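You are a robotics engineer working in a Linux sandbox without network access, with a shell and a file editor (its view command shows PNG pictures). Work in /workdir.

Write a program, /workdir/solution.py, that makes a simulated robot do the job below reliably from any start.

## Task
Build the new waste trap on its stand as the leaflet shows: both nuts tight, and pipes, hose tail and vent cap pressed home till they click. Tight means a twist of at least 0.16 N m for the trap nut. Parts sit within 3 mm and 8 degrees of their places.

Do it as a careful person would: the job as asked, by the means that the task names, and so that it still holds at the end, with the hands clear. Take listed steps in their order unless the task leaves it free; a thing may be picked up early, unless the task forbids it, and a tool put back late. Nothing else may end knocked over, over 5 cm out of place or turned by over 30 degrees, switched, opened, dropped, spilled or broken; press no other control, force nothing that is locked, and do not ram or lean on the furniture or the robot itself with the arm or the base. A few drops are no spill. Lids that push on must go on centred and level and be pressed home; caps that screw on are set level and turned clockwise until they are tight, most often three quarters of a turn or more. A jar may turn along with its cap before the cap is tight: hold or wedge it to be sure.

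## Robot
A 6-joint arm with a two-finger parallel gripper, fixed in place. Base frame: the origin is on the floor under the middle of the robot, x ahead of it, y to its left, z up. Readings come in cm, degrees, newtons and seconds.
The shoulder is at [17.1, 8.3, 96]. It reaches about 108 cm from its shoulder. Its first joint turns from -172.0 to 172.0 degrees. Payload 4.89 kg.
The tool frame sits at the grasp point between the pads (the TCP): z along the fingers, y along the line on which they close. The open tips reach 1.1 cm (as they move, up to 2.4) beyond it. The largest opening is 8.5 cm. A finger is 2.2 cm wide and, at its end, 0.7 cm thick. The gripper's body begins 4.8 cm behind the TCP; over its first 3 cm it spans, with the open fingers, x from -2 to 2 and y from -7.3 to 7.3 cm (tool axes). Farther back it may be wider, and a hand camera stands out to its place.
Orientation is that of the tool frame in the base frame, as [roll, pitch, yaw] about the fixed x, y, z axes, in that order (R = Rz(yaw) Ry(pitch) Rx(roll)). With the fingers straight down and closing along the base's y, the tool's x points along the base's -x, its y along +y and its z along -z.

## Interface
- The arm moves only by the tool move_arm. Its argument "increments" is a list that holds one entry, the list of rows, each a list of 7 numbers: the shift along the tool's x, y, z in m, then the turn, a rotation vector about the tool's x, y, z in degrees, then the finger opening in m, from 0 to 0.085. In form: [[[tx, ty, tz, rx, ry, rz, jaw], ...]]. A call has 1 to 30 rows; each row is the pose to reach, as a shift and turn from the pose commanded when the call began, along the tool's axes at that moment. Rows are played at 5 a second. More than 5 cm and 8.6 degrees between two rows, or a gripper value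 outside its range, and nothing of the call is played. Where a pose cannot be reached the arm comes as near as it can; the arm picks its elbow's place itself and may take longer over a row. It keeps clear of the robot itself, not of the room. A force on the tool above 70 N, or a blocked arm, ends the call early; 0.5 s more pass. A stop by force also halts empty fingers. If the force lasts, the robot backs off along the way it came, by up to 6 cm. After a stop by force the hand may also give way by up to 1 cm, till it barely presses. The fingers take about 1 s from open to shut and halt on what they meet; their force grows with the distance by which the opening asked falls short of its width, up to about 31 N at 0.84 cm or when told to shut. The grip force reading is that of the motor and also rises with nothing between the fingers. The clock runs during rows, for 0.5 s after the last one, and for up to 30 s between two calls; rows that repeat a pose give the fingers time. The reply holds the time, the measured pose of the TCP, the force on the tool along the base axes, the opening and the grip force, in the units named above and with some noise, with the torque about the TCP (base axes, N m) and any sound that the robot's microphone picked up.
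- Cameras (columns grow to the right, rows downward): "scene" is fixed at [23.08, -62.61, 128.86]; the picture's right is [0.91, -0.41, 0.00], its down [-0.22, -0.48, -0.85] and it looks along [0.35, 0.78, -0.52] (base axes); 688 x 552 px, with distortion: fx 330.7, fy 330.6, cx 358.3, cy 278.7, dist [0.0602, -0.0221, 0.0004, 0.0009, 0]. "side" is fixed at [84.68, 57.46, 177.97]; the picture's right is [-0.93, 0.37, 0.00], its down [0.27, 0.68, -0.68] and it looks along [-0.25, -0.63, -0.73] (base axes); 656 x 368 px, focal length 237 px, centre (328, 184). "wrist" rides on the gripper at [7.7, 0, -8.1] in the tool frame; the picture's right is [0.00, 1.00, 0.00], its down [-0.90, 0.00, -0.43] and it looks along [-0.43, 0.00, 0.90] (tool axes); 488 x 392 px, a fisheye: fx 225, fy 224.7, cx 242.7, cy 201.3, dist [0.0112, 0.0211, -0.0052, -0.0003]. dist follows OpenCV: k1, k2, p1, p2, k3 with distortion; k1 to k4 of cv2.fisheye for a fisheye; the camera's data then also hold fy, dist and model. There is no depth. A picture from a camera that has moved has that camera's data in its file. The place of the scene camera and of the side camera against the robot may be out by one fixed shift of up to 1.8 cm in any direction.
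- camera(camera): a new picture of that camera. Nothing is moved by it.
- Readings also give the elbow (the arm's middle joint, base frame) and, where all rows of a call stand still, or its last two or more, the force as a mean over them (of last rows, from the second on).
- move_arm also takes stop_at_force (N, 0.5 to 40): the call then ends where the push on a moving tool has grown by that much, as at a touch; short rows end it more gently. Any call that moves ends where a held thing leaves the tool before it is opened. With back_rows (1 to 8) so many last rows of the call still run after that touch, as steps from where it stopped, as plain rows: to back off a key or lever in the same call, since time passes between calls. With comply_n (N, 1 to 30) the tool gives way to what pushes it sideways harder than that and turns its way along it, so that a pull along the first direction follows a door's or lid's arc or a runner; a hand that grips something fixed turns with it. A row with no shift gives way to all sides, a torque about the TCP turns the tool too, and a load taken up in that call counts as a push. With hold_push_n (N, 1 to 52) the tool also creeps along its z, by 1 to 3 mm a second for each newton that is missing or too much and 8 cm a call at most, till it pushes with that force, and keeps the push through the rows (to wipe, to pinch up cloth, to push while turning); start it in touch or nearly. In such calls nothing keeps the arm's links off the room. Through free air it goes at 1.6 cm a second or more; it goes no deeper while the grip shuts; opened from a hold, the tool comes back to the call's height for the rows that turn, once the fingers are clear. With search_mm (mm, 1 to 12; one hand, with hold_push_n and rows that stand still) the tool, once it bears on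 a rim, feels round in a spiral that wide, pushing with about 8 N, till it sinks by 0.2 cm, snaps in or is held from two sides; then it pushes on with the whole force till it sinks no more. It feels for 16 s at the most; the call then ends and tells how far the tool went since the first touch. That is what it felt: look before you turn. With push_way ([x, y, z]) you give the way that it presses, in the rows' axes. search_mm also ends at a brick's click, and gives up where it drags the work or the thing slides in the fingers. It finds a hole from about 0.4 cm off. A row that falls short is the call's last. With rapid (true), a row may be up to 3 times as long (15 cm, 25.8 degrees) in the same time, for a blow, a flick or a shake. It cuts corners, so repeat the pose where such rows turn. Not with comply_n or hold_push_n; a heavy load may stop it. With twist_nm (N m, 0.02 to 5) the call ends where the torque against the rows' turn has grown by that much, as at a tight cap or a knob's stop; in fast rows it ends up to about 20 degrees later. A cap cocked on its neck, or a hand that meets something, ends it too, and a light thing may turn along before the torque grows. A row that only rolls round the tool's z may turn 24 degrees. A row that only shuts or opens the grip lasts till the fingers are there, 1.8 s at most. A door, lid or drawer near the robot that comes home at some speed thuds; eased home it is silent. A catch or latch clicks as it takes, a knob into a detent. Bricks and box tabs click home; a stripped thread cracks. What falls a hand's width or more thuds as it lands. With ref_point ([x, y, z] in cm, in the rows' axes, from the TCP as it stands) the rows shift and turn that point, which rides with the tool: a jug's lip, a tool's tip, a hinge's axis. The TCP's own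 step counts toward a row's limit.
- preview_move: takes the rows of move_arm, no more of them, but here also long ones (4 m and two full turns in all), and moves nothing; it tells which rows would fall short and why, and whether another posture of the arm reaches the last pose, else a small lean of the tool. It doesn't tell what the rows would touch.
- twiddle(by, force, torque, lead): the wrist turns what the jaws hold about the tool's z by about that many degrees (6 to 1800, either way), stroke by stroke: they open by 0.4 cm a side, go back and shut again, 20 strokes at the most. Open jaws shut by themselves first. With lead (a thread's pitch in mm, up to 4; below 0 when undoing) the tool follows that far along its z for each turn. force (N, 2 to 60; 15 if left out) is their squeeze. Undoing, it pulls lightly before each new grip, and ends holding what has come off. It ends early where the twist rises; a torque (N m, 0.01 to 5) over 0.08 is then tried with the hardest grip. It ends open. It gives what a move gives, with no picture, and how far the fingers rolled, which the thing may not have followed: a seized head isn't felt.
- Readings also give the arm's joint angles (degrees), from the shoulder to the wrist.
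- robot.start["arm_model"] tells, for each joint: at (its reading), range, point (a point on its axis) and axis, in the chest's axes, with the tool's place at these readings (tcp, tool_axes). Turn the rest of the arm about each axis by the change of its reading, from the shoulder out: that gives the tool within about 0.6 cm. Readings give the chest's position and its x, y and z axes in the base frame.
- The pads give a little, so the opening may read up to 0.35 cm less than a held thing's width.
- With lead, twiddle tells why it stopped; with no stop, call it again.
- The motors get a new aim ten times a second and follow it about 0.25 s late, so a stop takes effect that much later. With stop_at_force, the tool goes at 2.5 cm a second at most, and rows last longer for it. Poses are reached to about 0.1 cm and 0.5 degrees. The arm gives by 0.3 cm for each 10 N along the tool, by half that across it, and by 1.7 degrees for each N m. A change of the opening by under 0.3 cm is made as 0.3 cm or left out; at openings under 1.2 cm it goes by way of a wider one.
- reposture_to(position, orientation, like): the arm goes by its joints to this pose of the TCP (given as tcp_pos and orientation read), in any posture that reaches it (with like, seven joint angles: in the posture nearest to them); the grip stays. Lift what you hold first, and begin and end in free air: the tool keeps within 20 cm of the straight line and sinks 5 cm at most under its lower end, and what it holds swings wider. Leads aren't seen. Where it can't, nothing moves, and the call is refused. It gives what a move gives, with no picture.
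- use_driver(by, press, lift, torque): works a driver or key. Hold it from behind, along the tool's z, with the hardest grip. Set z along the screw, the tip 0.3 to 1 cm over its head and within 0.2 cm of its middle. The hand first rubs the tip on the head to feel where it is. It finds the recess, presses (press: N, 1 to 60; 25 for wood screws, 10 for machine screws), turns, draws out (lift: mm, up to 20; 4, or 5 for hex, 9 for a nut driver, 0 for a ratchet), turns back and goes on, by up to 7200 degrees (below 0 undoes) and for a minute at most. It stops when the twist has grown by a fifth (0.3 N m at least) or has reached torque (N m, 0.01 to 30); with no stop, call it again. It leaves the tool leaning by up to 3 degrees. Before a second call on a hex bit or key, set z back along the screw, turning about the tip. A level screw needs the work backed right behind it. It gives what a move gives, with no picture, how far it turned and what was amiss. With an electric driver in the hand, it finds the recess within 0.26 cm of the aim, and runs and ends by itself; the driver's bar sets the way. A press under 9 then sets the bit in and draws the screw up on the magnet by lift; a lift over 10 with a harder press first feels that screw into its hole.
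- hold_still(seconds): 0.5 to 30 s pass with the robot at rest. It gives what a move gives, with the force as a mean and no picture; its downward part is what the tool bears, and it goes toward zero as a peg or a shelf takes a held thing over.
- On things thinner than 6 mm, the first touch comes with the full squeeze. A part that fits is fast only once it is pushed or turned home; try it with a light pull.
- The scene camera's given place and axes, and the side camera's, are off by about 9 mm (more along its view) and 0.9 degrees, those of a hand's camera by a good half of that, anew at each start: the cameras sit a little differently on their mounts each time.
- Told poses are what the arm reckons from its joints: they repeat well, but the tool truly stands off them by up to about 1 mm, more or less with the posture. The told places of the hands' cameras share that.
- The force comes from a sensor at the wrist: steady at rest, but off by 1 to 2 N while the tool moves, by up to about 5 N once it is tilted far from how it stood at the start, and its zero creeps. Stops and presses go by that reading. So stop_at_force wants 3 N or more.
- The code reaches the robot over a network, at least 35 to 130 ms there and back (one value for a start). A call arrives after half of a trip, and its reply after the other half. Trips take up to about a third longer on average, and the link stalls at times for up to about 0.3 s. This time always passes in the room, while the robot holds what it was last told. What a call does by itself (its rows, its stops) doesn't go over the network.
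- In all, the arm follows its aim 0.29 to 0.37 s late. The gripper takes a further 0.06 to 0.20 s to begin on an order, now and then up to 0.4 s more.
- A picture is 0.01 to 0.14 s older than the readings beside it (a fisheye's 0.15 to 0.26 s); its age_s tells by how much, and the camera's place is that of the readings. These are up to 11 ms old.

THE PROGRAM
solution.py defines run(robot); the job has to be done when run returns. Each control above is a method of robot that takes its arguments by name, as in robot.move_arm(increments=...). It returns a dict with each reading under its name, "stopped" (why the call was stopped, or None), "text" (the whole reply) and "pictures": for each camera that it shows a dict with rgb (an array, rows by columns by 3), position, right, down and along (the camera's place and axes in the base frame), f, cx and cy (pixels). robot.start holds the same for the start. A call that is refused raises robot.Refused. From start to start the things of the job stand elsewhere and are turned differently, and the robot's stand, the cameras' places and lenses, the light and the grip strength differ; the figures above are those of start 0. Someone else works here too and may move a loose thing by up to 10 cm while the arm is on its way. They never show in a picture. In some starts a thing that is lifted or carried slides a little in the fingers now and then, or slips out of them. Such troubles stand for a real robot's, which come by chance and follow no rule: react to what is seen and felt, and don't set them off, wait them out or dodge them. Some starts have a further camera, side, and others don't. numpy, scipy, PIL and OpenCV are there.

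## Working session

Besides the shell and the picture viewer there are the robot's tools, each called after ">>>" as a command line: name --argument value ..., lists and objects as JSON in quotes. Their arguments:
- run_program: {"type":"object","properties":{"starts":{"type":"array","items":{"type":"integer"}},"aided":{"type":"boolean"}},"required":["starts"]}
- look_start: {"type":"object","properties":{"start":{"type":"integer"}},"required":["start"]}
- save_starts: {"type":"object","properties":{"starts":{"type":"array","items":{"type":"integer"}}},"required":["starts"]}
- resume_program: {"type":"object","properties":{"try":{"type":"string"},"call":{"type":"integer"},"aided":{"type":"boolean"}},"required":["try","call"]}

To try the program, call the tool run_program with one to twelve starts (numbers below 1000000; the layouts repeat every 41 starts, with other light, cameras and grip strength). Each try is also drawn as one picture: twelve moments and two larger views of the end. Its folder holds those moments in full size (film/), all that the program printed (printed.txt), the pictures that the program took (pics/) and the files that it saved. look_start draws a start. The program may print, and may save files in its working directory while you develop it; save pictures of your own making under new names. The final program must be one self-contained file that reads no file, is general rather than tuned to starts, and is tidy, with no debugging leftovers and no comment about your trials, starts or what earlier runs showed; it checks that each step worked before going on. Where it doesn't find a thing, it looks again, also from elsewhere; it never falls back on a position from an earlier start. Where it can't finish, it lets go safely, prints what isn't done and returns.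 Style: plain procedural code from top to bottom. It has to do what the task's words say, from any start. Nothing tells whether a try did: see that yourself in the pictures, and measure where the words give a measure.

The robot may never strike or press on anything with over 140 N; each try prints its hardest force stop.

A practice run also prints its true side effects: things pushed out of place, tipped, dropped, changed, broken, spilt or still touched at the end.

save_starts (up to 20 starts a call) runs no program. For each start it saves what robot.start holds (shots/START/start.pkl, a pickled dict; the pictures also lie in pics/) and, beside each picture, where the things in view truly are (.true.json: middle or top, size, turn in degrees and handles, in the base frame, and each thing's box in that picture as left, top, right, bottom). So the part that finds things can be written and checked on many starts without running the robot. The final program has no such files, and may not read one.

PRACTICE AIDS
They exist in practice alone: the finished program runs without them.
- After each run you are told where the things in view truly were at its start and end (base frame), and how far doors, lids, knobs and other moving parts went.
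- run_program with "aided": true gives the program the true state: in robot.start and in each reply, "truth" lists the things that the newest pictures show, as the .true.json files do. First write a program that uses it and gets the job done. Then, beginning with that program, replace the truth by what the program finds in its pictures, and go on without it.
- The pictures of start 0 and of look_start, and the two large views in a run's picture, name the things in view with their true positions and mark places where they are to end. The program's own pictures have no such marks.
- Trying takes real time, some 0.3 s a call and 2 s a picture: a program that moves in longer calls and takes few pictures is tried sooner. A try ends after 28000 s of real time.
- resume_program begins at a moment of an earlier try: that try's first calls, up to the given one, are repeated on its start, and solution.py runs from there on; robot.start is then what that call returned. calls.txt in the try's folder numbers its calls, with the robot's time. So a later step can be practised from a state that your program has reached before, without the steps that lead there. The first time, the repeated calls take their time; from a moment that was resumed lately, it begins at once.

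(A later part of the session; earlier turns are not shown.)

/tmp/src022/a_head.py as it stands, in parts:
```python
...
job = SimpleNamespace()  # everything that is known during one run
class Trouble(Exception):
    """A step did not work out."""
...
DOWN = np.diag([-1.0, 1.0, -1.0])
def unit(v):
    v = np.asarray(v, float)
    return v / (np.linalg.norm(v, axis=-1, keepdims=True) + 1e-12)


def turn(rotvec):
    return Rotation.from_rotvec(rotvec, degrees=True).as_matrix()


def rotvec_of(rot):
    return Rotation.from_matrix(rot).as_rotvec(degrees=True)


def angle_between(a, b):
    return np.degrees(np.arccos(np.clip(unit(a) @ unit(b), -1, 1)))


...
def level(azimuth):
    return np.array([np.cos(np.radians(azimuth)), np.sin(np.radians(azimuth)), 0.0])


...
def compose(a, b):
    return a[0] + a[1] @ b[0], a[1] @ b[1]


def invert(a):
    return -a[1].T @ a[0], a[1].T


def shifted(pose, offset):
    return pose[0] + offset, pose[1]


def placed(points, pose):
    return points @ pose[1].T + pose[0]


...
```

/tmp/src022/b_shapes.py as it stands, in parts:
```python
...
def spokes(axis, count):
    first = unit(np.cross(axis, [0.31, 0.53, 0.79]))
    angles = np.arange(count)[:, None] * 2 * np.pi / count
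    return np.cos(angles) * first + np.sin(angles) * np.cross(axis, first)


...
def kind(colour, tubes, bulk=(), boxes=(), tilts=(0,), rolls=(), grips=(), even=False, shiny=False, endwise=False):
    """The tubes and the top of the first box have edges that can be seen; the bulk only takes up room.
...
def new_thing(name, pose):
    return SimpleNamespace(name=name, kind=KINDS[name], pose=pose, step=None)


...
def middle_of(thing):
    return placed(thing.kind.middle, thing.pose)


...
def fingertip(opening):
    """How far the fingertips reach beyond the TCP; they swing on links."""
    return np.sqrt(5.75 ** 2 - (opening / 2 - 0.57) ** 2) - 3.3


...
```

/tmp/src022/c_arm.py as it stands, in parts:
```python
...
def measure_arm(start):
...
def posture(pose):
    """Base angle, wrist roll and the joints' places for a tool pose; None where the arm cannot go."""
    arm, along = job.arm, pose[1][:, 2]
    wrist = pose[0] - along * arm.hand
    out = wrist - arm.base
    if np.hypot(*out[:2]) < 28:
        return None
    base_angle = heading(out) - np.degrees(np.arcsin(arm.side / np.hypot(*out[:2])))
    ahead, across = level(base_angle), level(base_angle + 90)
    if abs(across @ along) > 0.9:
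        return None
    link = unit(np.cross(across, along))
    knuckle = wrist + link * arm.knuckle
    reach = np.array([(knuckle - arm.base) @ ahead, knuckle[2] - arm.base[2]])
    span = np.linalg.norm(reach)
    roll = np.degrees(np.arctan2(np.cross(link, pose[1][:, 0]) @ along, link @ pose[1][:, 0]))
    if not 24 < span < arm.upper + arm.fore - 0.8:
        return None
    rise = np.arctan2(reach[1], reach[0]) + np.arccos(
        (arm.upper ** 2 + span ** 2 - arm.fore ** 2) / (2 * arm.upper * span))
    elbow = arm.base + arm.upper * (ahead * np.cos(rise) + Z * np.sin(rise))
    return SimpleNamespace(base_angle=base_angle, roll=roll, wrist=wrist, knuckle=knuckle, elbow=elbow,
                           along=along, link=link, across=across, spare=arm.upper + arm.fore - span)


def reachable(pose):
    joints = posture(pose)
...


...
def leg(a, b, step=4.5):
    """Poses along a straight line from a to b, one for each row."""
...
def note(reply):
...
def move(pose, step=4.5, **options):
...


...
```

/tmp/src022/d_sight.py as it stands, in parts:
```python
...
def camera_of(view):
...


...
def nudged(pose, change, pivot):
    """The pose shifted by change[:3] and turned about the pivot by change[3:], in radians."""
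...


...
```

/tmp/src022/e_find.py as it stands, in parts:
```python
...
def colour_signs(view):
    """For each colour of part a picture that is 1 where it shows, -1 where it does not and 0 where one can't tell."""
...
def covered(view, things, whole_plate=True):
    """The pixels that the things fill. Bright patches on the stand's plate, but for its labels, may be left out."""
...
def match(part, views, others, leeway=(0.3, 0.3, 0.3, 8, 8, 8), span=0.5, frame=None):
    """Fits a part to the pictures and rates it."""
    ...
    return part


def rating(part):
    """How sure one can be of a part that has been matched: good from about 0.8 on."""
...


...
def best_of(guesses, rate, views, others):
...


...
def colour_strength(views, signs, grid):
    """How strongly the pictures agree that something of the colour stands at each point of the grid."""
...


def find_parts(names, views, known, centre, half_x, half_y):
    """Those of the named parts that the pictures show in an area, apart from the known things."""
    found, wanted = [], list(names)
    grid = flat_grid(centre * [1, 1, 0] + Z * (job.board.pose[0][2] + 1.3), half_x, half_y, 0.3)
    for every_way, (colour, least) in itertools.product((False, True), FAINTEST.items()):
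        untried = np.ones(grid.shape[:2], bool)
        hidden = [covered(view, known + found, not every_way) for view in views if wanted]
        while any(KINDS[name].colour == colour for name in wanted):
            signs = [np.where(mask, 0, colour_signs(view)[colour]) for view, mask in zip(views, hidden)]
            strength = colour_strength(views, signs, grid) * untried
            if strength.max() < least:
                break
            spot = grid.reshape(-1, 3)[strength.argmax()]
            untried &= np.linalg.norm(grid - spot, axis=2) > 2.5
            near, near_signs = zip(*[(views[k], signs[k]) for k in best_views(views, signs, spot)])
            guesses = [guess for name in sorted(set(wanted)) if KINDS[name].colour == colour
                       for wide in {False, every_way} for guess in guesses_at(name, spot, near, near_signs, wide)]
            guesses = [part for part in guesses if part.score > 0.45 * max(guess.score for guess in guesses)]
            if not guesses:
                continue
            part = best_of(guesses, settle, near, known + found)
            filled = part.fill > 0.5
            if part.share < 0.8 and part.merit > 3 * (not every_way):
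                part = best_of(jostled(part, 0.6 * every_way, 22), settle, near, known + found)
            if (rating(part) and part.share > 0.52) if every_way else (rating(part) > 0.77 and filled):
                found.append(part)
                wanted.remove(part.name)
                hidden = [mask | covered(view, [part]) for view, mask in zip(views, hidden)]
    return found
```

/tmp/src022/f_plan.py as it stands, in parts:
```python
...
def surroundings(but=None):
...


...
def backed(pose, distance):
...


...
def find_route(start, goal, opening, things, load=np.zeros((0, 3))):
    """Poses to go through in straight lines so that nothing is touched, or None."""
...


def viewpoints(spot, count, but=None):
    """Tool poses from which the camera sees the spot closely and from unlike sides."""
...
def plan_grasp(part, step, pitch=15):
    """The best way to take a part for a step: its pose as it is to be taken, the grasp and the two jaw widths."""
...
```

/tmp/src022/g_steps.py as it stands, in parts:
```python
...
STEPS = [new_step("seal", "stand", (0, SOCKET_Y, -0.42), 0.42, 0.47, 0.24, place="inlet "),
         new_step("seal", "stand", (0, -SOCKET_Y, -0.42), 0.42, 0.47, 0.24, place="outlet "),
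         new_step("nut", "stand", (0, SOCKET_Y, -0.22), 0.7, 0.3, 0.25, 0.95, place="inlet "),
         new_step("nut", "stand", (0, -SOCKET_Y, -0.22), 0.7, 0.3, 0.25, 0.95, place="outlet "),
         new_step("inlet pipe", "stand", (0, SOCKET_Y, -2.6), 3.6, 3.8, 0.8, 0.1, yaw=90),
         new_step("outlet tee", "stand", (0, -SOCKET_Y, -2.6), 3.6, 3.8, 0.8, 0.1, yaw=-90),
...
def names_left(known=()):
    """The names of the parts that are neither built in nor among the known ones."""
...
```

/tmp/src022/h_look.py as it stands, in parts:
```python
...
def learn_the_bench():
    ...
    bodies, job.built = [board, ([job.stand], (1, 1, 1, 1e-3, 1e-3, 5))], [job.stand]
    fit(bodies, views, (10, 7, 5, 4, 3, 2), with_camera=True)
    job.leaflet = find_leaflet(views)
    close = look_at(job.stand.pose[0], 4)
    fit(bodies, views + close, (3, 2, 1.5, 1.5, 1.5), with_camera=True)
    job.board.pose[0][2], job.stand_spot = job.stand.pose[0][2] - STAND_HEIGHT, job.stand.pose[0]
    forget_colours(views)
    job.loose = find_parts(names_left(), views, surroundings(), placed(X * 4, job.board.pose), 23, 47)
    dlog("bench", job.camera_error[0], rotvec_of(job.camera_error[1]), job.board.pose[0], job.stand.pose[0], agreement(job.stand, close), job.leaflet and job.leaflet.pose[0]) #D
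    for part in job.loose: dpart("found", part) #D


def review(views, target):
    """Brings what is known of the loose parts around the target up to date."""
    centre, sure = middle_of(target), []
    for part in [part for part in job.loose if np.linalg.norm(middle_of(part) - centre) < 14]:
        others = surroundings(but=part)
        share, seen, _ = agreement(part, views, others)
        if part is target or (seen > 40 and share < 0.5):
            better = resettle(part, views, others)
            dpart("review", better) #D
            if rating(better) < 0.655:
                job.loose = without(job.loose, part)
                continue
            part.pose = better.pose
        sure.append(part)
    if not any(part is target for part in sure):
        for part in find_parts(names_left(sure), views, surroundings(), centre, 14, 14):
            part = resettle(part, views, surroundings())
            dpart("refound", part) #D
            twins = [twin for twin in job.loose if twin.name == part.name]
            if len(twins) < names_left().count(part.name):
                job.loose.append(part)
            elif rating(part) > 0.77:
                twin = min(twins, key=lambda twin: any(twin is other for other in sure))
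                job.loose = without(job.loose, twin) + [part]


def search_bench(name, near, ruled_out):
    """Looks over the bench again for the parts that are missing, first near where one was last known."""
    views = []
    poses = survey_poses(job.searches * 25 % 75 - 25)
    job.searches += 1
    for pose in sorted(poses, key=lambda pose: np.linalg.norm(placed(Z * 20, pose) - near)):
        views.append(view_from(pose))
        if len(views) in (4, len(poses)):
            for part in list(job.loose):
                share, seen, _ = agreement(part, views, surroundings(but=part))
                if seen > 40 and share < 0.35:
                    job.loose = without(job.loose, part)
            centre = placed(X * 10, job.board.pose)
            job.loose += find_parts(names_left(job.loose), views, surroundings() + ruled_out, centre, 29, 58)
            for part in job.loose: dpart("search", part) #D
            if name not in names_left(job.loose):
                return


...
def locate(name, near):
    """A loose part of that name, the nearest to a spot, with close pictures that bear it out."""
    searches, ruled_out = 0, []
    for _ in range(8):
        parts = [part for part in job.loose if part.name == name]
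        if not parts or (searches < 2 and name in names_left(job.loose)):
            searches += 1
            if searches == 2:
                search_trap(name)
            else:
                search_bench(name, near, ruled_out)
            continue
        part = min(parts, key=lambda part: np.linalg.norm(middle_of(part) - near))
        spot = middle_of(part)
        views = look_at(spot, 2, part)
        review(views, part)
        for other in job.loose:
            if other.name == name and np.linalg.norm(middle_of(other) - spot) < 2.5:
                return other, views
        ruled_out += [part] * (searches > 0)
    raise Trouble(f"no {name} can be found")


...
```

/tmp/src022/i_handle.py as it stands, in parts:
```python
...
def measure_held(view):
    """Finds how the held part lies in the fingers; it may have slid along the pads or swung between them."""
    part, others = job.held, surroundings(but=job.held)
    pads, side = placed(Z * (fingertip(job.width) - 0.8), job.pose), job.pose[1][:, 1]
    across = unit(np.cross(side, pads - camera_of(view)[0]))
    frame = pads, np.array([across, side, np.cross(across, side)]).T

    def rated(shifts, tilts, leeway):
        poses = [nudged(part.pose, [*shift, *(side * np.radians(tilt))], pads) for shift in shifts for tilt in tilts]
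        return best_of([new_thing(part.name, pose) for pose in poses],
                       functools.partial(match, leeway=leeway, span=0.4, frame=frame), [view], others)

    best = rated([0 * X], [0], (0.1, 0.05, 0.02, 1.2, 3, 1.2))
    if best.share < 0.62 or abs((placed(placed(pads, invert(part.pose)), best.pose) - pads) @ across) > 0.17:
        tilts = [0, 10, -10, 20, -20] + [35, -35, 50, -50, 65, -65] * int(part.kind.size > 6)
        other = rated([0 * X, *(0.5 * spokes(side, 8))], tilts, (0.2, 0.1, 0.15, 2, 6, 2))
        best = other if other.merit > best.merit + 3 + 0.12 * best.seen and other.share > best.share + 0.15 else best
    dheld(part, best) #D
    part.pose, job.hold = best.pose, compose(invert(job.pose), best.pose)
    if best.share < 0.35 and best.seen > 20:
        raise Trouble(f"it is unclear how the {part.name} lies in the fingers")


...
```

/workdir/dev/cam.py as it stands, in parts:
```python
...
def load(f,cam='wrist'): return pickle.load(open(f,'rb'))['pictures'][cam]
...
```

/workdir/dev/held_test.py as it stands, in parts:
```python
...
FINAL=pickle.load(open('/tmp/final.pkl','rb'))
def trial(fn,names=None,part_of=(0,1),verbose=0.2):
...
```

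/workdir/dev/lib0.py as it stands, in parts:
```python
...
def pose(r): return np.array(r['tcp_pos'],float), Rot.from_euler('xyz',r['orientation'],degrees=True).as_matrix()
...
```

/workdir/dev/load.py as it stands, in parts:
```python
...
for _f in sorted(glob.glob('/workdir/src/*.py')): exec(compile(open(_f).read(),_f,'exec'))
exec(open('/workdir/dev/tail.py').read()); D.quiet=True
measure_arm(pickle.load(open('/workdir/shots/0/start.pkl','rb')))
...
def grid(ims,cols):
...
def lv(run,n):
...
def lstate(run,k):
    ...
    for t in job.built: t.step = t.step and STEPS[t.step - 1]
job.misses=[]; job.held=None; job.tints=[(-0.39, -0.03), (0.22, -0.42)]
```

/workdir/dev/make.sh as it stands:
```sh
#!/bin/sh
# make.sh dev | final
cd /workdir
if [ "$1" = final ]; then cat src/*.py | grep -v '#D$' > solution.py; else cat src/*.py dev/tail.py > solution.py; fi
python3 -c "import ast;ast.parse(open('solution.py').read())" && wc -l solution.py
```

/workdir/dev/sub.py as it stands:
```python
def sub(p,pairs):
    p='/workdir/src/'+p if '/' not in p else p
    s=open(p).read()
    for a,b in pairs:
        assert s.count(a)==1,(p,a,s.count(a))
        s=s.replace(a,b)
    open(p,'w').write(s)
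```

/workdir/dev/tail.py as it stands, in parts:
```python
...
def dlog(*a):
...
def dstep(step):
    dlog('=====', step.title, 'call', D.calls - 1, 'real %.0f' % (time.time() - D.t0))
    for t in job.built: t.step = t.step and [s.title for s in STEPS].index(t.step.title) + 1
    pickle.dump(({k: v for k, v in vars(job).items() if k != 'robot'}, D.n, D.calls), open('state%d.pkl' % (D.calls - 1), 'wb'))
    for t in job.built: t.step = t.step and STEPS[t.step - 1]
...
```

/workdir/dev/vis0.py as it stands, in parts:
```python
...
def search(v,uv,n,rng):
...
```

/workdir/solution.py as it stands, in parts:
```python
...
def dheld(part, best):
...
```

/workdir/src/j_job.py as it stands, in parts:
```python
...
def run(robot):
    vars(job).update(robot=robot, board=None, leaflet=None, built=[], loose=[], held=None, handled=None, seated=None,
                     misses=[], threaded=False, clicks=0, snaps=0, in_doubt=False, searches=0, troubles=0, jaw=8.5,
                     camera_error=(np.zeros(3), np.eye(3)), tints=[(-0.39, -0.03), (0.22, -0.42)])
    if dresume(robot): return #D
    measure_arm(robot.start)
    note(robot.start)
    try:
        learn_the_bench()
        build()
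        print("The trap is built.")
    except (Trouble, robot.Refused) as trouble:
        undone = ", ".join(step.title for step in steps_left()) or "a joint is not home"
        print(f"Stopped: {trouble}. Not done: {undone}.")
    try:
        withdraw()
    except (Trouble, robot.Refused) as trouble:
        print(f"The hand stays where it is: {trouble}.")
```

```bash
cd /workdir && cat > /tmp/a4.py <<'E'
import re,glob
for f in sorted(glob.glob('/workdir/runs/02[0-9]_*/log.txt')+glob.glob('/workdir/runs/019_*/log.txt')):
    run=f.split('/')[-2]; L=open(f).read().split('\n'); name=None; prev=None
    for i,l in enumerate(L):
        m=re.search(r' grip (\D+) \d',l)
        if m: name=m[1]; k=0; 
        m=re.search(r' final (\D+) \[.*ERR.*tilt (\d+)',l)
        if m: prev=int(m[2])
        m=re.match(r'\s*(\d+) v(\d+)\s+held \[(.*?)\] \[(.*?)\] sh (\S+) n (\d+) ERR \[(.*?)\] tilt (\d+)',l)
        if m:
            k+=1; rot=[float(x) for x in m[4].split()]; sh=[float(x) for x in m[3].split()]; tt=int(m[8])
            real = abs(tt-prev) if k==1 else min(tt,180-tt)
            if abs(rot[1])>5.5 or real>5.5: print(run[1:].replace('_start',':'),m[1],name,'k',k,'sw %.0f'%rot[1],'real',real,'sh',m[5],'n',m[6],'dx %.2f dz %.2f'%(sh[0],sh[2]))
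E
python3 /tmp/a4.py | head -70
```

```text
19:12 859 check valve k 2 sw 1 real 9 sh 0.83 n 22 dx 0.05 dz 0.02
19:12 861 check valve k 3 sw 0 real 8 sh 0.80 n 20 dx -0.01 dz -0.01
19:12 907 check valve k 4 sw 1 real 8 sh 0.89 n 19 dx 0.00 dz -0.02
19:12 952 check valve k 5 sw 0 real 8 sh 0.77 n 21 dx 0.04 dz 0.01
19:12 963 check valve k 6 sw 0 real 8 sh 0.90 n 5 dx -0.01 dz -0.00
19:12 2532 vent cap k 1 sw -0 real 6 sh 0.60 n 35 dx -0.04 dz -0.06
19:12 2669 vent cap k 4 sw -6 real 1 sh 0.66 n 47 dx -0.05 dz 0.01
19:28 852 hose tail k 1 sw 11 real 0 sh 0.54 n 41 dx -0.01 dz -0.39
19:40 725 vent float k 2 sw -0 real 6 sh 0.91 n 28 dx -0.00 dz 0.01
19:40 727 vent float k 3 sw -1 real 6 sh 0.96 n 20 dx -0.01 dz 0.02
19:40 742 vent float k 4 sw 0 real 6 sh 0.97 n 7 dx -0.01 dz -0.01
19:7 850 vent float k 4 sw -42 real 0 sh 0.88 n 27 dx -0.11 dz -0.56
19:8 470 inlet pipe k 3 sw -1 real 6 sh 0.78 n 101 dx -0.02 dz -0.06
19:8 513 inlet pipe k 4 sw 0 real 7 sh 0.78 n 103 dx -0.03 dz 0.01
19:8 557 inlet pipe k 5 sw -1 real 6 sh 0.78 n 99 dx -0.02 dz -0.01
19:9 703 check valve k 1 sw -26 real 3 sh 0.88 n 23 dx -0.09 dz -0.57
19:9 710 check valve k 2 sw 0 real 36 sh 0.88 n 23 dx -0.01 dz -0.01
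19:9 712 check valve k 3 sw 0 real 36 sh 0.88 n 22 dx 0.01 dz 0.01
19:9 776 check valve k 4 sw 0 real 55 sh 0.61 n 11 dx -0.02 dz -0.02
20:28 1314 vent cap k 4 sw -59 real 1 sh 0.84 n 51 dx 0.34 dz -0.21
20:36 589 outlet tee k 1 sw 10 real 0 sh 0.88 n 66 dx 0.08 dz 0.75
20:36 596 outlet tee k 2 sw -1 real 9 sh 0.67 n 68 dx -0.13 dz -0.14
20:36 599 outlet tee k 3 sw 0 real 9 sh 0.77 n 63 dx -0.01 dz -0.01
20:36 653 outlet tee k 4 sw 0 real 9 sh 0.81 n 66 dx 0.05 dz 0.03
20:36 708 outlet tee k 5 sw -0 real 9 sh 0.86 n 64 dx -0.03 dz -0.02
20:39 176 seal k 4 sw 2 real 6 sh 0.88 n 45 dx -0.01 dz -0.05
21:17 605 outlet tee k 1 sw 13 real 0 sh 0.89 n 63 dx 0.21 dz 0.85
21:17 612 outlet tee k 2 sw -0 real 14 sh 0.92 n 64 dx -0.07 dz -0.07
21:17 614 outlet tee k 3 sw 0 real 13 sh 0.90 n 63 dx 0.01 dz 0.01
21:17 664 outlet tee k 4 sw 0 real 13 sh 0.83 n 64 dx 0.01 dz 0.01
21:17 714 outlet tee k 5 sw -0 real 13 sh 0.90 n 64 dx -0.00 dz -0.01
21:22 142 seal k 1 sw 0 real 6 sh 0.90 n 52 dx -0.13 dz -0.14
23:35 690 check valve k 2 sw 1 real 8 sh 0.85 n 14 dx 0.01 dz -0.02
23:35 692 check valve k 3 sw 1 real 7 sh 0.84 n 14 dx -0.00 dz -0.02
23:87 841 check valve k 3 sw -14 real 0 sh 1.00 n 11 dx -0.31 dz 0.04
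23:87 895 check valve k 4 sw 11 real 14 sh 0.92 n 8 dx -0.25 dz 0.57
```

```bash
cd /workdir && cat /tmp/h2.py | cut -c1-220; cat dev/held_set.py | cut -c1-220; cat dev/slide.py | cut -c1-200
```

```text
exec(open('/workdir/dev/held_test.py').read())
s=open('/tmp/src019/i_handle.py' if sys.argv[1]=='old' else '/workdir/src/i_handle.py').read(); s=s[s.index('def measure_held'):s.index('def tool_for')]
for a,b in zip(sys.argv[2::2],sys.argv[3::2]): assert a in s; s=s.replace(a,b)
exec(s); print(sys.argv[1:])
trial(measure_held)
# builds /tmp/held.pkl: sequences of held views [(run,name,[view numbers],bias)]
import glob,re,pickle,sys,numpy as np
out=[]
for f in sorted(sum((glob.glob(f'/workdir/runs/{a}*/log.txt') for a in sys.argv[1:]),[])):
    run=f.split('/')[-2]; L=open(f).read().split('\n')
    E=[np.array(re.search(r'ERR \[(.*?)\]',l).group(1).split(),float) for l in L if ' inspect ' in l and 'ERR' in l]
    if not E: continue
    bias=np.median(E,0); cur=None
    for l in L:
        if ' grip ' in l: cur=(run,l.split(' grip ')[1].rsplit(' ',2)[0],[],bias); out.append(cur)
        if ' held [' in l: cur[2].append(int(l.split()[1][1:]))
out=[o for o in out if o[2]]
pickle.dump(out,open('/tmp/held.pkl','wb')); print(len(out),sum(len(o[2]) for o in out))
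import sys,re,glob,numpy as np
for f in sorted(sum((glob.glob(f'/workdir/runs/{a}*/log.txt') for a in sys.argv[1:]),[])):
    name=''
    for l in open(f):
        if ' grip ' in l: name=l.split('grip')[1].rsplit(' ',2)[0]
        m=re.search(r'held \[(.*?)\] \[(.*?)\] sh (\S+) n (\d+) (?:ERR \[(.*?)\] tilt (\S+))?',l)
        if m:
            a,b=[np.array(x.split(),float) for x in m.groups()[:2]]; e=np.array((m.group(5) or '0 0 -.12').split(),float)+[0,0,.12]
            if np.abs(a).max()>.15 or np.abs(b).max()>4 or float(m.group(3))<.65 or np.abs(e).max()>.22: print(f.split('/')[-2],name,re.sub(' +',' ',l.strip()))
```

```bash
cd /workdir && cat dev/held_test.py | cut -c1-240; python3 dev/slide.py 020 021 023 | awk '{ if (match($0,/held \[([^]]*)\]/)) {split(substr($0,RSTART+6,RLENGTH-7),a," "); if (a[1]^2+a[3]^2>0.04) print } }' | sed 's/_start/:/; s/0\././g' | cut -c1-150 | head -40
```

```text
exec(open('/workdir/dev/load.py').read())
FINAL=pickle.load(open('/tmp/final.pkl','rb'))
def trial(fn,names=None,part_of=(0,1),verbose=0.2):
    R=[]
    for k,(run,name,ns,bias) in enumerate(pickle.load(open('/tmp/held.pkl','rb'))):
        if (names and name not in names) or k%part_of[1]!=part_of[0]: continue
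        if name=='vent cap' and run=='019_start12': continue
        hold=None; job.slid=False
        for i,n in enumerate(ns[:4]):
            v=lv(run,n); p=min([t for t in v.things if t.name==name],key=lambda t:np.linalg.norm(middle_of(t)-v.tool[0]))
            p.pose=compose(v.tool,hold) if hold is not None else shifted(FINAL[run,n],Z*4)
            job.board,job.leaflet=v.things[0],None; job.built=[]; job.loose=v.things[1:]; job.held=p; job.pose=v.tool; job.width=v.opening
            job.hold=compose(invert(v.tool),p.pose); job.views_held=i; bad=''
            try: fn(v)
            except Trouble: bad='TROUBLE'
            hold=job.hold; ts=[t for t in v.truth if t['name']==TRUE[name]]
            if not ts or i!=2: continue
            t=min(ts,key=lambda t:np.linalg.norm(middle_of(p)-t['centre'])); e=middle_of(p)-t['centre']-bias
            tilt=angle_between(p.pose[1][:,2],Z); tt=min(t['tilt'],180-t['tilt']) if p.kind.even else t['tilt']
            R.append((name,run,n,np.hypot(*e[:2]),e[2],tilt-tt,bad))
            if R[-1][3]>verbose or abs(e[2])>verbose+.1 or abs(tilt-tt)>3.5 or bad: print('  ',run,name,n,e,'tilt %.1f vs %d'%(tilt,tt),bad,flush=True)
    for name in dict.fromkeys(r[0] for r in R):
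        a=np.array([r[3:6] for r in R if r[0]==name]); print(name,len(a),'rms',np.sqrt((a**2).mean(0)),'median',np.median(np.abs(a),0))
020:28  hose tail 955 v130 held [-.33 -.05 .37] [ .21 -3.55 .07] sh .82 n 58 ERR [ .2 -. -.66] tilt 90 yaw 9.0
020:28  hose tail 974 v133 held [ .2 .03 -.36] [-.21 -.44 .54] sh .84 n 42 ERR [ .3 -.07 -.12] tilt 1 yaw 108.0
020:28  vent cap 1314 v186 held [ .34 .07 -.21] [ .4 -58.81 .56] sh .84 n 51 ERR [.17 .28 .05] tilt 1 yaw -131.0
020:36  nut 304 v48 held [ .16 .02 -.17] [-.84 -.2 -.02] sh .78 n 115 ERR [-.07 -.01 .02] tilt 19 yaw -9.0
020:36  outlet tee 589 v78 held [ .08 -.11 .75] [ 3.61 9.8 -1.25] sh .88 n 66 ERR [-.17 -.11 -.67] tilt 90 yaw 135.0
020:40  outlet tee 622 v82 held [-.15 -.03 -.15] [ .11 -1.62 -.07] sh .88 n 37 ERR [-.04 -.06 .11] tilt 2 yaw -169.0
021:17  outlet tee 605 v90 held [ .21 -.06 .85] [ 3.66 13.07 -2.11] sh .89 n 63 ERR [-.23 -.15 -.9 ] tilt 90 yaw 131.0
021:19  gasket 1215 v164 held [ .3 -.07 .16] [ .82 -.11 1.88] sh .82 n 55 ERR [-.02 -.03 -.3 ] tilt 17 yaw -108.0
021:21  hose tail 848 v124 held [-.33 .01 .38] [-.5 -3.74 -.29] sh .70 n 63 ERR [-.03 -.05 -.32] tilt 4 yaw 77.0
021:27  seal 411 v66 held [-.56 .04 -.08] [ .2 1.7 -.32] sh .95 n 52 ERR [.09 .05 .01] tilt 1 yaw -24.0
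021:27  outlet tee 864 v124 held [-.43 .11 .19] [-.94 -.4 -1.14] sh .61 n 39 ERR [ .15 -.01 -.03] tilt 90 yaw -71.0
023:35  check valve 683 v97 held [ .19 -.01 .07] [ .15 4.74 -.03] sh .85 n 12 ERR [ .19 -.01 .03] tilt 3 yaw -106.0
023:38  vent float 707 v106 held [-.26 .16 .33] [-1.76 3.85 -.16] sh 1.00 n 22 ERR [ .2 -.2 -.5] tilt 2 yaw -76.0
023:42  outlet tee 604 v78 held [.2 .09 .17] [-.73 -.2 .53] sh .81 n 128 ERR [ .05 .01 -.17] tilt 90 yaw 7.0
023:64  vent cap 865 v127 held [-.25 .01 -.22] [ .11 -1.32 -.01] sh .86 n 39 ERR [ .18 .09 -.39] tilt 1 yaw 85.0
023:87  check valve 841 v113 held [-.31 .01 .04] [ -.15 -13.7 -.36] sh 1.00 n 11 ERR [ .04 -.01 -.23] tilt 0 yaw -26.0
023:87  check valve 895 v114 held [-.25 -.04 .57] [ .18 1.74 .45] sh .92 n 8 ERR [-.27 .47 -.43] tilt 14 yaw -25.0
```

```bash
cd /workdir && python3 dev/held_set.py 019 020 021 023 && python3 - <<'E'
exec(open('/workdir/dev/sub.py').read())
sub('/workdir/dev/held_test.py',[("FINAL=pickle.load(open('/tmp/final.pkl','rb'))\n",""),("shifted(FINAL[run,n],Z*4)","p.pose"),("ns[:4]","ns[:3]")])
E
cat > /tmp/h3.py <<'E'
exec(open('/workdir/dev/held_test.py').read())
def make(variant):
  def measure_held(view):
    part, others = job.held, surroundings(but=job.held)
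    pads, side = placed(Z * (fingertip(job.width) - 0.8), job.pose), job.pose[1][:, 1]
    across = unit(np.cross(side, pads - camera_of(view)[0]))
    frame = pads, np.array([across, side, np.cross(across, side)]).T
    def rated(shifts, tilts, leeway):
        poses = [nudged(part.pose, [*shift, *(side * np.radians(tilt))], pads) for shift in shifts for tilt in tilts]
        return best_of([new_thing(part.name, pose) for pose in poses], functools.partial(match, leeway=leeway, span=0.4, frame=frame), [view], others)
    def slide(guess): return abs((placed(placed(pads, invert(part.pose)), guess.pose) - pads) @ across)
    best = rated([0 * X], [0], (0.1, 0.05, 0.02, 1.2, 3, 1.2))
    if best.share < 0.62 or slide(best) > 0.17:
        if variant=='old':
            tilts = [0, 10, -10, 20, -20] + [35, -35, 50, -50, 65, -65] * int(part.kind.size > 6)
            other = rated([0 * X, *(0.5 * spokes(side, 8))], tilts, (0.2, 0.1, 0.15, 2, 6, 2)); ok=True
        else:
            other = rated([0 * X, *(0.5 * spokes(side, 8))], [0], (0.2, 0.1, 0.15, 1.2, 3, 1.2)); ok = variant=='notilt' or slide(other)>0.17
        best = other if ok and other.merit > best.merit + 3 + 0.12 * best.seen and other.share > best.share + 0.15 else best
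    part.pose, job.hold = best.pose, compose(invert(job.pose), best.pose)
    if best.share < 0.35 and best.seen > 20: raise Trouble()
  return measure_held
print(sys.argv[1]); trial(make(sys.argv[1]),verbose=0.25)
E
export OMP_NUM_THREADS=1; python3 /tmp/h3.py old > /tmp/o1 2>&1 & (python3 /tmp/h3.py notilt > /tmp/o2 2>&1; python3 /tmp/h3.py across > /tmp/o3 2>&1); wait; grep -v rms /tmp/o1 | sed 's/_start/:/; s/0\././g; s/  */ /g'; diff /tmp/o1 /tmp/o2 | grep -v rms | grep '^[<>]' | sed 's/_start/:/; s/0\././g; s/  */ /g'; diff /tmp/o2 /tmp/o3 | grep -v rms | grep '^[<>]' | sed 's/_start/:/; s/0\././g; s/  */ /g'
```

```text
655 2495
old
 019:12 check valve 114 [.23 .07 .03] tilt .7 vs 8 
 019:40 vent float 104 [.25 .01 .07] tilt 1.1 vs 6 
 019:8 inlet pipe 62 [ .14 -.33 .07] tilt .9 vs 6 
 019:9 inlet pipe 73 [.27 . .1 ] tilt 1.4 vs 0 
 019:9 check valve 102 [-.08 -.08 -.57] tilt 35.3 vs 36 
 019:9 hose tail 160 [ .55 -.15 .22] tilt .2 vs 0 
 020:28 hose tail 132 [ .7 -.23 .2 ] tilt .3 vs 1 
 020:36 outlet tee 80 [-.24 .3 -.22] tilt .4 vs 9 
 021:17 outlet tee 92 [-.13 .79 -.35] tilt .3 vs 13 
 021:18 hose tail 135 [-.02 -.03 .09] tilt .3 vs 4 
 021:22 check valve 109 [.27 .08 .18] tilt 1.0 vs 1 
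 023:26 hose tail 147 [ .23 -.12 .08] tilt .3 vs 1 
 023:31 vent cap 144 [-.11 .09 -.05] tilt .4 vs 4 
 023:35 check valve 99 [ .02 -.08 -.06] tilt 1.1 vs 7 
 023:38 vent float 108 [ .16 -.21 -.3 ] tilt .5 vs 5 
 023:87 check valve 113 [ .08 .03 -.11] tilt 13.9 vs 0 
 023:87 hose tail 164 [ .26 -.04 .02] tilt .3 vs 2 
< old
> notilt
< 019:9 check valve 102 [-.08 -.08 -.57] tilt 35.3 vs 36 
< 019:9 hose tail 160 [ .55 -.15 .22] tilt .2 vs 0 
< 020:28 hose tail 132 [ .7 -.23 .2 ] tilt .3 vs 1 
< 020:36 outlet tee 80 [-.24 .3 -.22] tilt .4 vs 9 
< 021:17 outlet tee 92 [-.13 .79 -.35] tilt .3 vs 13 
> 019:9 check valve 102 [-.04 -.04 -.16] tilt 3.5 vs 36 
> 019:9 hose tail 160 [ .64 -.18 .26] tilt .6 vs 0 
> 020:28 hose tail 132 [ .71 -.24 .2 ] tilt .3 vs 1 
< 023:38 vent float 108 [ .16 -.21 -.3 ] tilt .5 vs 5 
< 023:87 check valve 113 [ .08 .03 -.11] tilt 13.9 vs 0 
> 023:38 vent float 108 [ .15 -.2 -.3 ] tilt 2.1 vs 5 
< notilt
> across
< 019:9 hose tail 160 [ .64 -.18 .26] tilt .6 vs 0 
< 020:28 hose tail 132 [ .71 -.24 .2 ] tilt .3 vs 1 
> 020:28 hose tail 132 [ .25 -.06 .07] tilt 1.3 vs 1 
> 021:21 hose tail 124 [-.04 -.05 .36] tilt 1.5 vs 4 
< 023:38 vent float 108 [ .15 -.2 -.3 ] tilt 2.1 vs 5 
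```

```bash
cd /workdir && python3 - <<'E'
exec(open('/workdir/dev/sub.py').read())
s=open('/workdir/src/i_handle.py').read()
a=s.index('def measure_held'); b=s.index('    dheld(part, best)')
s=s[:a]+'''def measure_held(view):
    """Finds how the held part lies in the fingers. It may have slid along the pads, which shows best across the
    line of sight."""
    part, others = job.held, surroundings(but=job.held)
    pads, side = placed(Z * (fingertip(job.width) - 0.8), job.pose), job.pose[1][:, 1]
    across = unit(np.cross(side, pads - camera_of(view)[0]))
    frame = pads, np.array([across, side, np.cross(across, side)]).T

    def rated(shifts, leeway):
        return best_of([new_thing(part.name, shifted(part.pose, shift)) for shift in shifts],
                       functools.partial(match, leeway=(*leeway, 1.2, 3, 1.2), span=0.4, frame=frame), [view], others)

    def has_slid(guess):
        return abs((placed(placed(pads, invert(part.pose)), guess.pose) - pads) @ across) > 0.17

    best = rated([0 * X], (0.1, 0.05, 0.02))
    if best.share < 0.62 or has_slid(best):
        other = rated([0 * X, *(0.5 * spokes(side, 8))], (0.2, 0.1, 0.15))
        if has_slid(other) and other.merit > best.merit + 3 + 0.12 * best.seen and other.share > best.share + 0.15:
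            best = other
'''+s[b:]
open('/workdir/src/i_handle.py','w').write(s)
E
cat src/a_head.py src/b_shapes.py src/c_arm.py | grep -v '#D$' > solution.py; cat >> solution.py <<'E'

def run(robot):
    vars(job).update(robot=robot, held=None, snaps=0, clicks=0, in_doubt=False, jaw=8.5)
    measure_arm(robot.start); note(robot.start)
    rng=np.random.default_rng(1); n=0; out=[]
    move((np.array([60.,0,105]),DOWN))
    while n<260:
        p=np.array([rng.uniform(46,85),rng.uniform(-45,50),rng.uniform(76,84)])
        lean=rng.uniform(35,76); az=rng.uniform(0,360); spin=rng.uniform(-180,180)
        rot=turn(level(az)*lean)@turn(Z*spin)@DOWN; pose=(p,rot)
        if not reachable(pose): continue
        j=posture(pose)
        if j.knuckle[2]<79 and j.knuckle[0]>45: continue
        up=(p+Z*15,rot)
        ps=leg(job.pose,up,12); ps=ps[::max(1,len(ps)//12)]+[up,pose]
        if not all(reachable(q) for q in ps): continue
        back=invert(job.pose)
        rows=[[*(float(v)/100 for v in s),*(float(v) for v in rotvec_of(r)),0.085] for s,r in (compose(back,q) for q in ps)]
        try: t=robot.preview_move(increments=[rows])['text']
        except robot.Refused as e: t='REFUSED '+str(e)
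        n+=1; out.append((pose,t))
    import pickle; pickle.dump(out,open('prev.pkl','wb'))
E
```

```text
(no output)
```

>>> run_program --starts '[0]' --aided true

```text
start 0: the program ran to its end; ended at 16 s after 261 calls; force stops 0; side effects: none; picture: runs/024_start0/film.png
truly, at the start (base frame, cm): red seal middle [58.1, 5.6, 76.5], turned -90.0 degrees; red seal middle [58.1, -3.6, 76.5], turned -90.0 degrees; waste gasket middle [58.1, 24.5, 76.5], turned -90.0 degrees; waste bowl middle [86.7, 32.0, 76.5], turned 82.0 degrees; basket strainer middle [67.6, 36.5, 77.0], turned 170.0 degrees; blue check valve middle [81.0, -38.6, 76.4], turned -13.0 degrees; yellow vent float middle [80.6, -15.4, 76.3], turned -79.0 degrees; trap nut middle [56.1, 15.9, 76.1], turned 111.0 degrees; trap nut middle [56.0, -14.2, 76.1], turned -112.0 degrees; inlet pipe middle [70.6, 21.1, 76.8], turned 178.0 degrees; hose tail middle [68.2, -12.4, 76.5], turned -4.0 degrees; outlet tee middle [57.1, -32.5, 77.1], turned -127.0 degrees; vent cap middle [53.9, -23.1, 76.6], turned 174.0 degrees
truly, at the end (base frame, cm): red seal middle [58.1, 5.6, 76.5], turned -90.0 degrees; red seal middle [58.1, -3.6, 76.5], turned -90.0 degrees; waste gasket middle [58.1, 24.5, 76.5], turned -90.0 degrees; waste bowl middle [86.7, 32.0, 76.5], turned 82.0 degrees; basket strainer middle [67.6, 36.5, 77.0], turned 170.0 degrees; blue check valve middle [81.0, -38.6, 76.4], turned -13.0 degrees; yellow vent float middle [80.6, -15.4, 76.3], turned -79.0 degrees; trap nut middle [56.1, 15.9, 76.1], turned 111.0 degrees; trap nut middle [56.0, -14.2, 76.1], turned -112.0 degrees; inlet pipe middle [70.6, 21.1, 76.8], turned 178.0 degrees; hose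 tail middle [68.2, -12.4, 76.5], turned -4.0 degrees; outlet tee middle [57.1, -32.5, 77.1], turned -127.0 degrees; vent cap middle [53.9, -23.1, 76.6], turned 174.0 degrees; trap bend stand middle [73.1, 1.0, 80.6], turned -90.0 degrees; teal work board middle [67.6, 1.0, 76.2], turned -90.0 degrees; waste trap leaflet middle [95.6, -4.5, 87.3], turned -88.0 degrees
```

```bash
cd /workdir && sh dev/make.sh dev; cat > /tmp/a5.py <<'E'
exec(open('/workdir/dev/load.py').read())
import re,collections
P=pickle.load(open('/workdir/runs/024_start0/prev.pkl','rb'))
C=collections.Counter(re.sub(r'[-\d.]+','N',t)[:200] for _,t in P)
for k,v in C.most_common(6): print(v,k.replace('\n',' | '))
common=C.most_common(1)[0][0]
rows=[]
for pose,t in P:
    j=posture(pose); bad=re.sub(r'[-\d.]+','N',t)[:200]!=common
    rows.append((np.hypot(*(j.knuckle-job.arm.base)[:2]),bad,j.knuckle,j.wrist,angle_between(pose[1][:,2],-Z),j.across@j.along,j.roll,j.elbow))
rows.sort(key=lambda r:r[0])
for r in rows[:0]+[r for r in rows if r[1]][:25]: print('%.0f'%r[0],r[1],r[2].round(),r[3].round(),'lean %.0f ac %.2f roll %.0f'%r[4:7],r[7].round())
print([('%.0f'%r[0],int(r[1])) for r in rows[:40]])
E
python3 /tmp/a5.py
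```

```text
1931 solution.py
240 every row is in reach
11 would fall short: row N, N, N (row N: joint N at its end (N is at the shoulder); short by N cm and N degrees; another posture of the arm reaches the last pose)
4 would fall short: row N, N, N, N, N (row N: joint N at its end (N is at the shoulder); short by N cm and N degrees; another posture of the arm reaches the last pose)
1 would fall short: row N, N, N, N (row N: joint N at its end (N is at the shoulder); short by N cm and N degrees; another posture of the arm reaches the last pose)
1 would fall short: row N (row N: the arm would meet the robot's body; short by N cm and N degrees; no clear posture reaches the last pose from here; it does with the tool turned by [N, N, N] degrees ab
1 would fall short: row N, N, N, N (row N: the arm would meet the robot's body; short by N cm and N degrees; no clear posture reaches the last pose from here; it does with the tool turned by [N, N, N] d
28 True [ 31. -12.  81.] [ 33. -15.  90.] lean 69 ac 0.21 roll -75 [ 27. -29. 118.]
28 True [34.  2. 99.] [ 43.  -3. 100.] lean 43 ac 0.68 roll 167 [ 17.  -5. 137.]
40 True [45. -5. 88.] [54. -9. 91.] lean 57 ac -0.83 roll 162 [ 32. -13. 127.]
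40 True [35. 27. 76.] [39. 28. 86.] lean 72 ac 0.51 roll -144 [ 41.  15. 116.]
40 True [46.  1. 96.] [56. -3. 99.] lean 46 ac -0.71 roll 163 [ 27.  -7. 132.]
43 True [ 27. -37.  97.] [ 29. -46.  93.] lean 59 ac 0.81 roll 102 [ 10. -22. 132.]
44 True [ 47. -16.  89.] [ 52. -20.  97.] lean 50 ac -0.37 roll 166 [ 29. -18. 127.]
45 True [ 48. -15.  81.] [ 52. -17.  91.] lean 67 ac -0.20 roll 166 [ 34. -21. 120.]
50 True [56. -2. 96.] [ 64.  -5. 100.] lean 44 ac -0.58 roll 165 [ 32.  -8. 129.]
55 True [ 38. -44.  96.] [ 42. -53.  93.] lean 52 ac 0.76 roll 132 [ 17. -27. 127.]
58 True [ 58.  26. 102.] [66. 28. 96.] lean 43 ac -0.33 roll -166 [ 33.   6. 128.]
59 True [ 63. -13.  96.] [ 72. -17.  95.] lean 47 ac 0.72 roll 165 [ 34. -14. 125.]
60 True [ 62. -22. 103.] [ 67. -25.  95.] lean 53 ac 0.16 roll 154 [ 29. -16. 128.]
61 True [55. 35. 93.] [64. 39. 89.] lean 66 ac -0.89 roll -135 [ 37.  13. 123.]
61 True [45. 47. 96.] [52. 52. 91.] lean 55 ac -0.73 roll -131 [ 31.  19. 124.]
62 True [67. 10. 83.] [75. 10. 90.] lean 70 ac 0.89 roll -166 [ 44.  -2. 115.]
63 True [ 66. -21.  98.] [ 73. -26.  93.] lean 66 ac -0.89 roll -151 [ 33. -17. 124.]
65 True [ 61. -35. 103.] [ 65. -38.  94.] lean 58 ac -0.17 roll 158 [ 28. -22. 125.]
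67 True [ 56. -44.  95.] [ 60. -49.  88.] lean 73 ac 0.90 roll 149 [ 27. -28. 120.]
70 True [ 73. -19.  80.] [ 76. -21.  89.] lean 74 ac -0.71 roll 133 [ 42. -18. 108.]
[('28', 1), ('28', 1), ('29', 0), ('29', 0), ('29', 0), ('29', 0), ('29', 0), ('30', 0), ('30', 0), ('30', 0), ('31', 0), ('31', 0), ('31', 0), ('31', 0), ('31', 0), ('32', 0), ('32', 0), ('33', 0), ('35', 0), ('35', 0), ('35', 0), ('35', 0), ('36', 0), ('37', 0), ('37', 0), ('38', 0), ('38', 0), ('38', 0), ('38', 0), ('38', 0), ('39', 0), ('39', 0), ('40', 1), ('40', 0), ('40', 0), ('40', 0), ('40', 1), ('40', 1), ('40', 0), ('40', 0)]
```

```bash
cd /workdir && cat > /tmp/a5.py <<'E'
exec(open('/workdir/dev/load.py').read())
import re,collections
P=pickle.load(open('/workdir/runs/024_start0/prev.pkl','rb'))
for pose,t in P:
    if 'body' in t: j=posture(pose); print(t[18:170],'|',pose[0].round(),j.knuckle.round(),j.wrist.round(),'ac %.2f roll %.0f'%(j.across@j.along,j.roll))
print(collections.Counter(re.findall(r'joint \d',' '.join(t for _,t in P))))
lstate('023_start26',[int(l.split()[5]) for l in open('/workdir/runs/023_start26/log.txt') if '===== gasket' in l][1])
v=lv('023_start26',179); job.pose=v.tool
g=new_thing('gasket',None)
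v2=lv('023_start26',180); g=[t for t in v2.things if t.name=='gasket'][0]; job.loose=[t for t in job.loose if t.name!='gasket']+[g]
print(middle_of(g), v.tool[0], v2.tool[0])
pl=plan_grasp(g,STEPS[10]); 
if pl:
  tool=backed(compose(pl.pose,pl.grasp),6); r=find_route(job.pose,tool,2.8,surroundings())
  for p in r: j=posture(p); print(p[0].round(),j.knuckle.round(),j.wrist.round(),'lean %.0f ac %.2f roll %.0f'%(angle_between(p[1][:,2],-Z),j.across@j.along,j.roll))
E
python3 /tmp/a5.py; grep -n "^ 126[0-9]" runs/023_start26/log.txt | cut -c1-200 | tail -4
```

```text
row 15 (row 15: the arm would meet the robot's body; short by 3.9 cm and 0.0 degrees; no clear posture reaches the last pose from here; it does with the | [ 50. -30.  82.] [ 31. -12.  81.] [ 33. -15.  90.] ac 0.21 roll -75
row 14, 15, 16, 17 (row 14: the arm would meet the robot's body; short by 0.5 cm and 5.0 degrees; no clear posture reaches the last pose from here; it d | [69. 17. 79.] [55. 35. 93.] [64. 39. 89.] ac -0.89 roll -135
row 13, 14, 15 (row 13: the arm would meet the robot's body; short by 1.7 cm and 6.0 degrees; no clear posture reaches the last pose from here; it does  | [ 58. -42.  84.] [ 66. -21.  98.] [ 73. -26.  93.] ac -0.89 roll -151
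Counter({'joint 6': 16, 'joint 3': 1})
[ 60.43 -25.5   76.09] [ 60.53 -25.51  83.33] [ 60.45 -25.55  83.06]
[ 52. -24.  78.] [ 27. -17.  79.] [ 29. -24.  86.] lean 70 ac 0.88 roll -42
344: 1262 v179 review gasket [ 60.43 -25.5   76.09] tilt 85.2 sh 0.62 n 186 m 11 ERR [ 13.33 -94.4   75.69] tilt 0 yaw -16.0
345: 1262 v179 plan 4.50 lean 70/15 (1.33 2.83) tcp [ 0.94 -1.7   2.96] cam el 61
346: 1269 v179 TROUBLE the hand did not get where it should
```

```bash
cd /workdir && python3 - <<'E'
exec(open('/workdir/dev/sub.py').read())
sub('c_arm.py',[("abs(across @ along) > 0.9:","abs(across @ along) > 0.87:"),
("    if not 24 < span < arm.upper + arm.fore - 0.8:","    if not 24 < span < arm.upper + arm.fore - 0.8 or (reach[0] < 30 and reach[1] < -5):")])
sub('e_find.py',[("""        untried = np.ones(grid.shape[:2], bool)
""","""        untried = np.ones(grid.shape[:2], bool)
        if every_way and job.bare_bench:
            untried = colour_strength(job.bare_bench, [view.signs[colour] for view in job.bare_bench], grid) < least
"""),
('''    """Those of the named parts that the pictures show in an area, apart from the known things."""
''','''    """Those of the named parts that the pictures show in an area, apart from the known things. Parts are first
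    looked for as they rest on a flat top, then in every way, but not where there has always been something else."""
''')])
sub('h_look.py',[("""    dlog("bench",""","""    if not names_left(job.loose):
        for view in views:
            view.signs = {colour: sign * ~covered(view, surroundings()) for colour, sign in colour_signs(view).items()}
        job.bare_bench = views
    dlog("bench","""),
("""            if len(twins) < names_left().count(part.name):
""","""            if len(twins) < names_left().count(part.name) and rating(part) > 0.655:
"""),
("""                twin = min(twins, key=lambda twin: any(twin is other for other in sure))
""","""                twin = min(twins, key=lambda twin: any(twin is other for other in sure))
"""),
("""            job.loose += find_parts(names_left(job.loose), views, surroundings() + ruled_out, centre, 29, 58)
""","""            found = find_parts(names_left(job.loose), views, surroundings() + ruled_out, centre, 29, 58)
            job.loose += [part for part in found if viewpoints(middle_of(part), 1)]
"""),
("""    searches, ruled_out = 0, []
""","""    searches, ruled_out = 0, []
    over_trap = np.linalg.norm((near - job.stand.pose[0])[:2]) < 14
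"""),
("""            if searches == 2:
""","""            if searches == (1 if over_trap else 2):
"""),
])
sub('j_job.py',[("""                     camera_error=(np.zeros(3), np.eye(3)), tints=[(-0.39, -0.03), (0.22, -0.42)])""","""                     camera_error=(np.zeros(3), np.eye(3)), tints=[(-0.39, -0.03), (0.22, -0.42)], bare_bench=[])""")])
sub('/workdir/dev/load.py',[("job.misses=[]; job.held=None;","job.misses=[]; job.held=None; job.bare_bench=[];")])
sub('/workdir/dev/tail.py',[("if k != 'robot'}","if k not in ('robot', 'bare_bench')}")])
E
sed -n '/^def review/,/^def share_built/p' src/h_look.py | grep -v '#D$'
```

```text
def review(views, target):
    """Brings what is known of the loose parts around the target up to date."""
    centre, sure = middle_of(target), []
    for part in [part for part in job.loose if np.linalg.norm(middle_of(part) - centre) < 14]:
        others = surroundings(but=part)
        share, seen, _ = agreement(part, views, others)
        if part is target or (seen > 40 and share < 0.5):
            better = resettle(part, views, others)
            if rating(better) < 0.655:
                job.loose = without(job.loose, part)
                continue
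            part.pose = better.pose
        sure.append(part)
    if not any(part is target for part in sure):
        for part in find_parts(names_left(sure), views, surroundings(), centre, 14, 14):
            part = resettle(part, views, surroundings())
            twins = [twin for twin in job.loose if twin.name == part.name]
            if len(twins) < names_left().count(part.name) and rating(part) > 0.655:
                job.loose.append(part)
            elif rating(part) > 0.77:
                twin = min(twins, key=lambda twin: any(twin is other for other in sure))
                job.loose = without(job.loose, twin) + [part]


def search_bench(name, near, ruled_out):
    """Looks over the bench again for the parts that are missing, first near where one was last known."""
    views = []
    poses = survey_poses(job.searches * 25 % 75 - 25)
    job.searches += 1
    for pose in sorted(poses, key=lambda pose: np.linalg.norm(placed(Z * 20, pose) - near)):
        views.append(view_from(pose))
        if len(views) in (4, len(poses)):
            for part in list(job.loose):
                share, seen, _ = agreement(part, views, surroundings(but=part))
                if seen > 40 and share < 0.35:
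                    job.loose = without(job.loose, part)
            centre = placed(X * 10, job.board.pose)
            found = find_parts(names_left(job.loose), views, surroundings() + ruled_out, centre, 29, 58)
            job.loose += [part for part in found if viewpoints(middle_of(part), 1)]
            if name not in names_left(job.loose):
                return


def search_trap(name):
    """Looks whether a part has come to rest on top of what is built."""
    views, others, guesses = look_at(job.stand.pose[0] + Z * 4, 3), surroundings(), []
    shape, turns, heights = KINDS[name], rest_shapes(name, False)[0], np.arange(18, -1, -0.25)
    spots = placed(flat_grid(0 * X, 2.4, 12, 1.2).reshape(-1, 3), job.stand.pose)
    for spot, rot in itertools.product(spots, turns[::1 + len(turns) // 7]):
        points = placed(shape.points[::1 + len(shape.points) // 80] - shape.middle, (spot, rot))
        touching = distance_to(points + Z * heights[:, None, None], job.built).min(1) < 0.15
        if touching.any():
            part = new_thing(name, (spot + Z * heights[touching.argmax()] - rot @ shape.middle, rot))
            guesses.append(settle(part, views, others))
    guesses = [part for part in guesses if distance_to(placed(shape.points, part.pose), others).min() > -0.2]
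    job.loose += sorted([part for part in guesses if rating(part) > 0.77], key=lambda part: -part.merit)[:1]


def locate(name, near):
    """A loose part of that name, the nearest to a spot, with close pictures that bear it out."""
    searches, ruled_out = 0, []
    over_trap = np.linalg.norm((near - job.stand.pose[0])[:2]) < 14
    for _ in range(8):
        parts = [part for part in job.loose if part.name == name]
        if not parts or (searches < 2 and name in names_left(job.loose)):
            searches += 1
            if searches == (1 if over_trap else 2):
                search_trap(name)
            else:
                search_bench(name, near, ruled_out)
            continue
        part = min(parts, key=lambda part: np.linalg.norm(middle_of(part) - near))
        spot = middle_of(part)
        views = look_at(spot, 2, part)
        review(views, part)
        for other in job.loose:
            if other.name == name and np.linalg.norm(middle_of(other) - spot) < 2.5:
                return other, views
        ruled_out += [part] * (searches > 0)
    raise Trouble(f"no {name} can be found")


def share_built(views):
```

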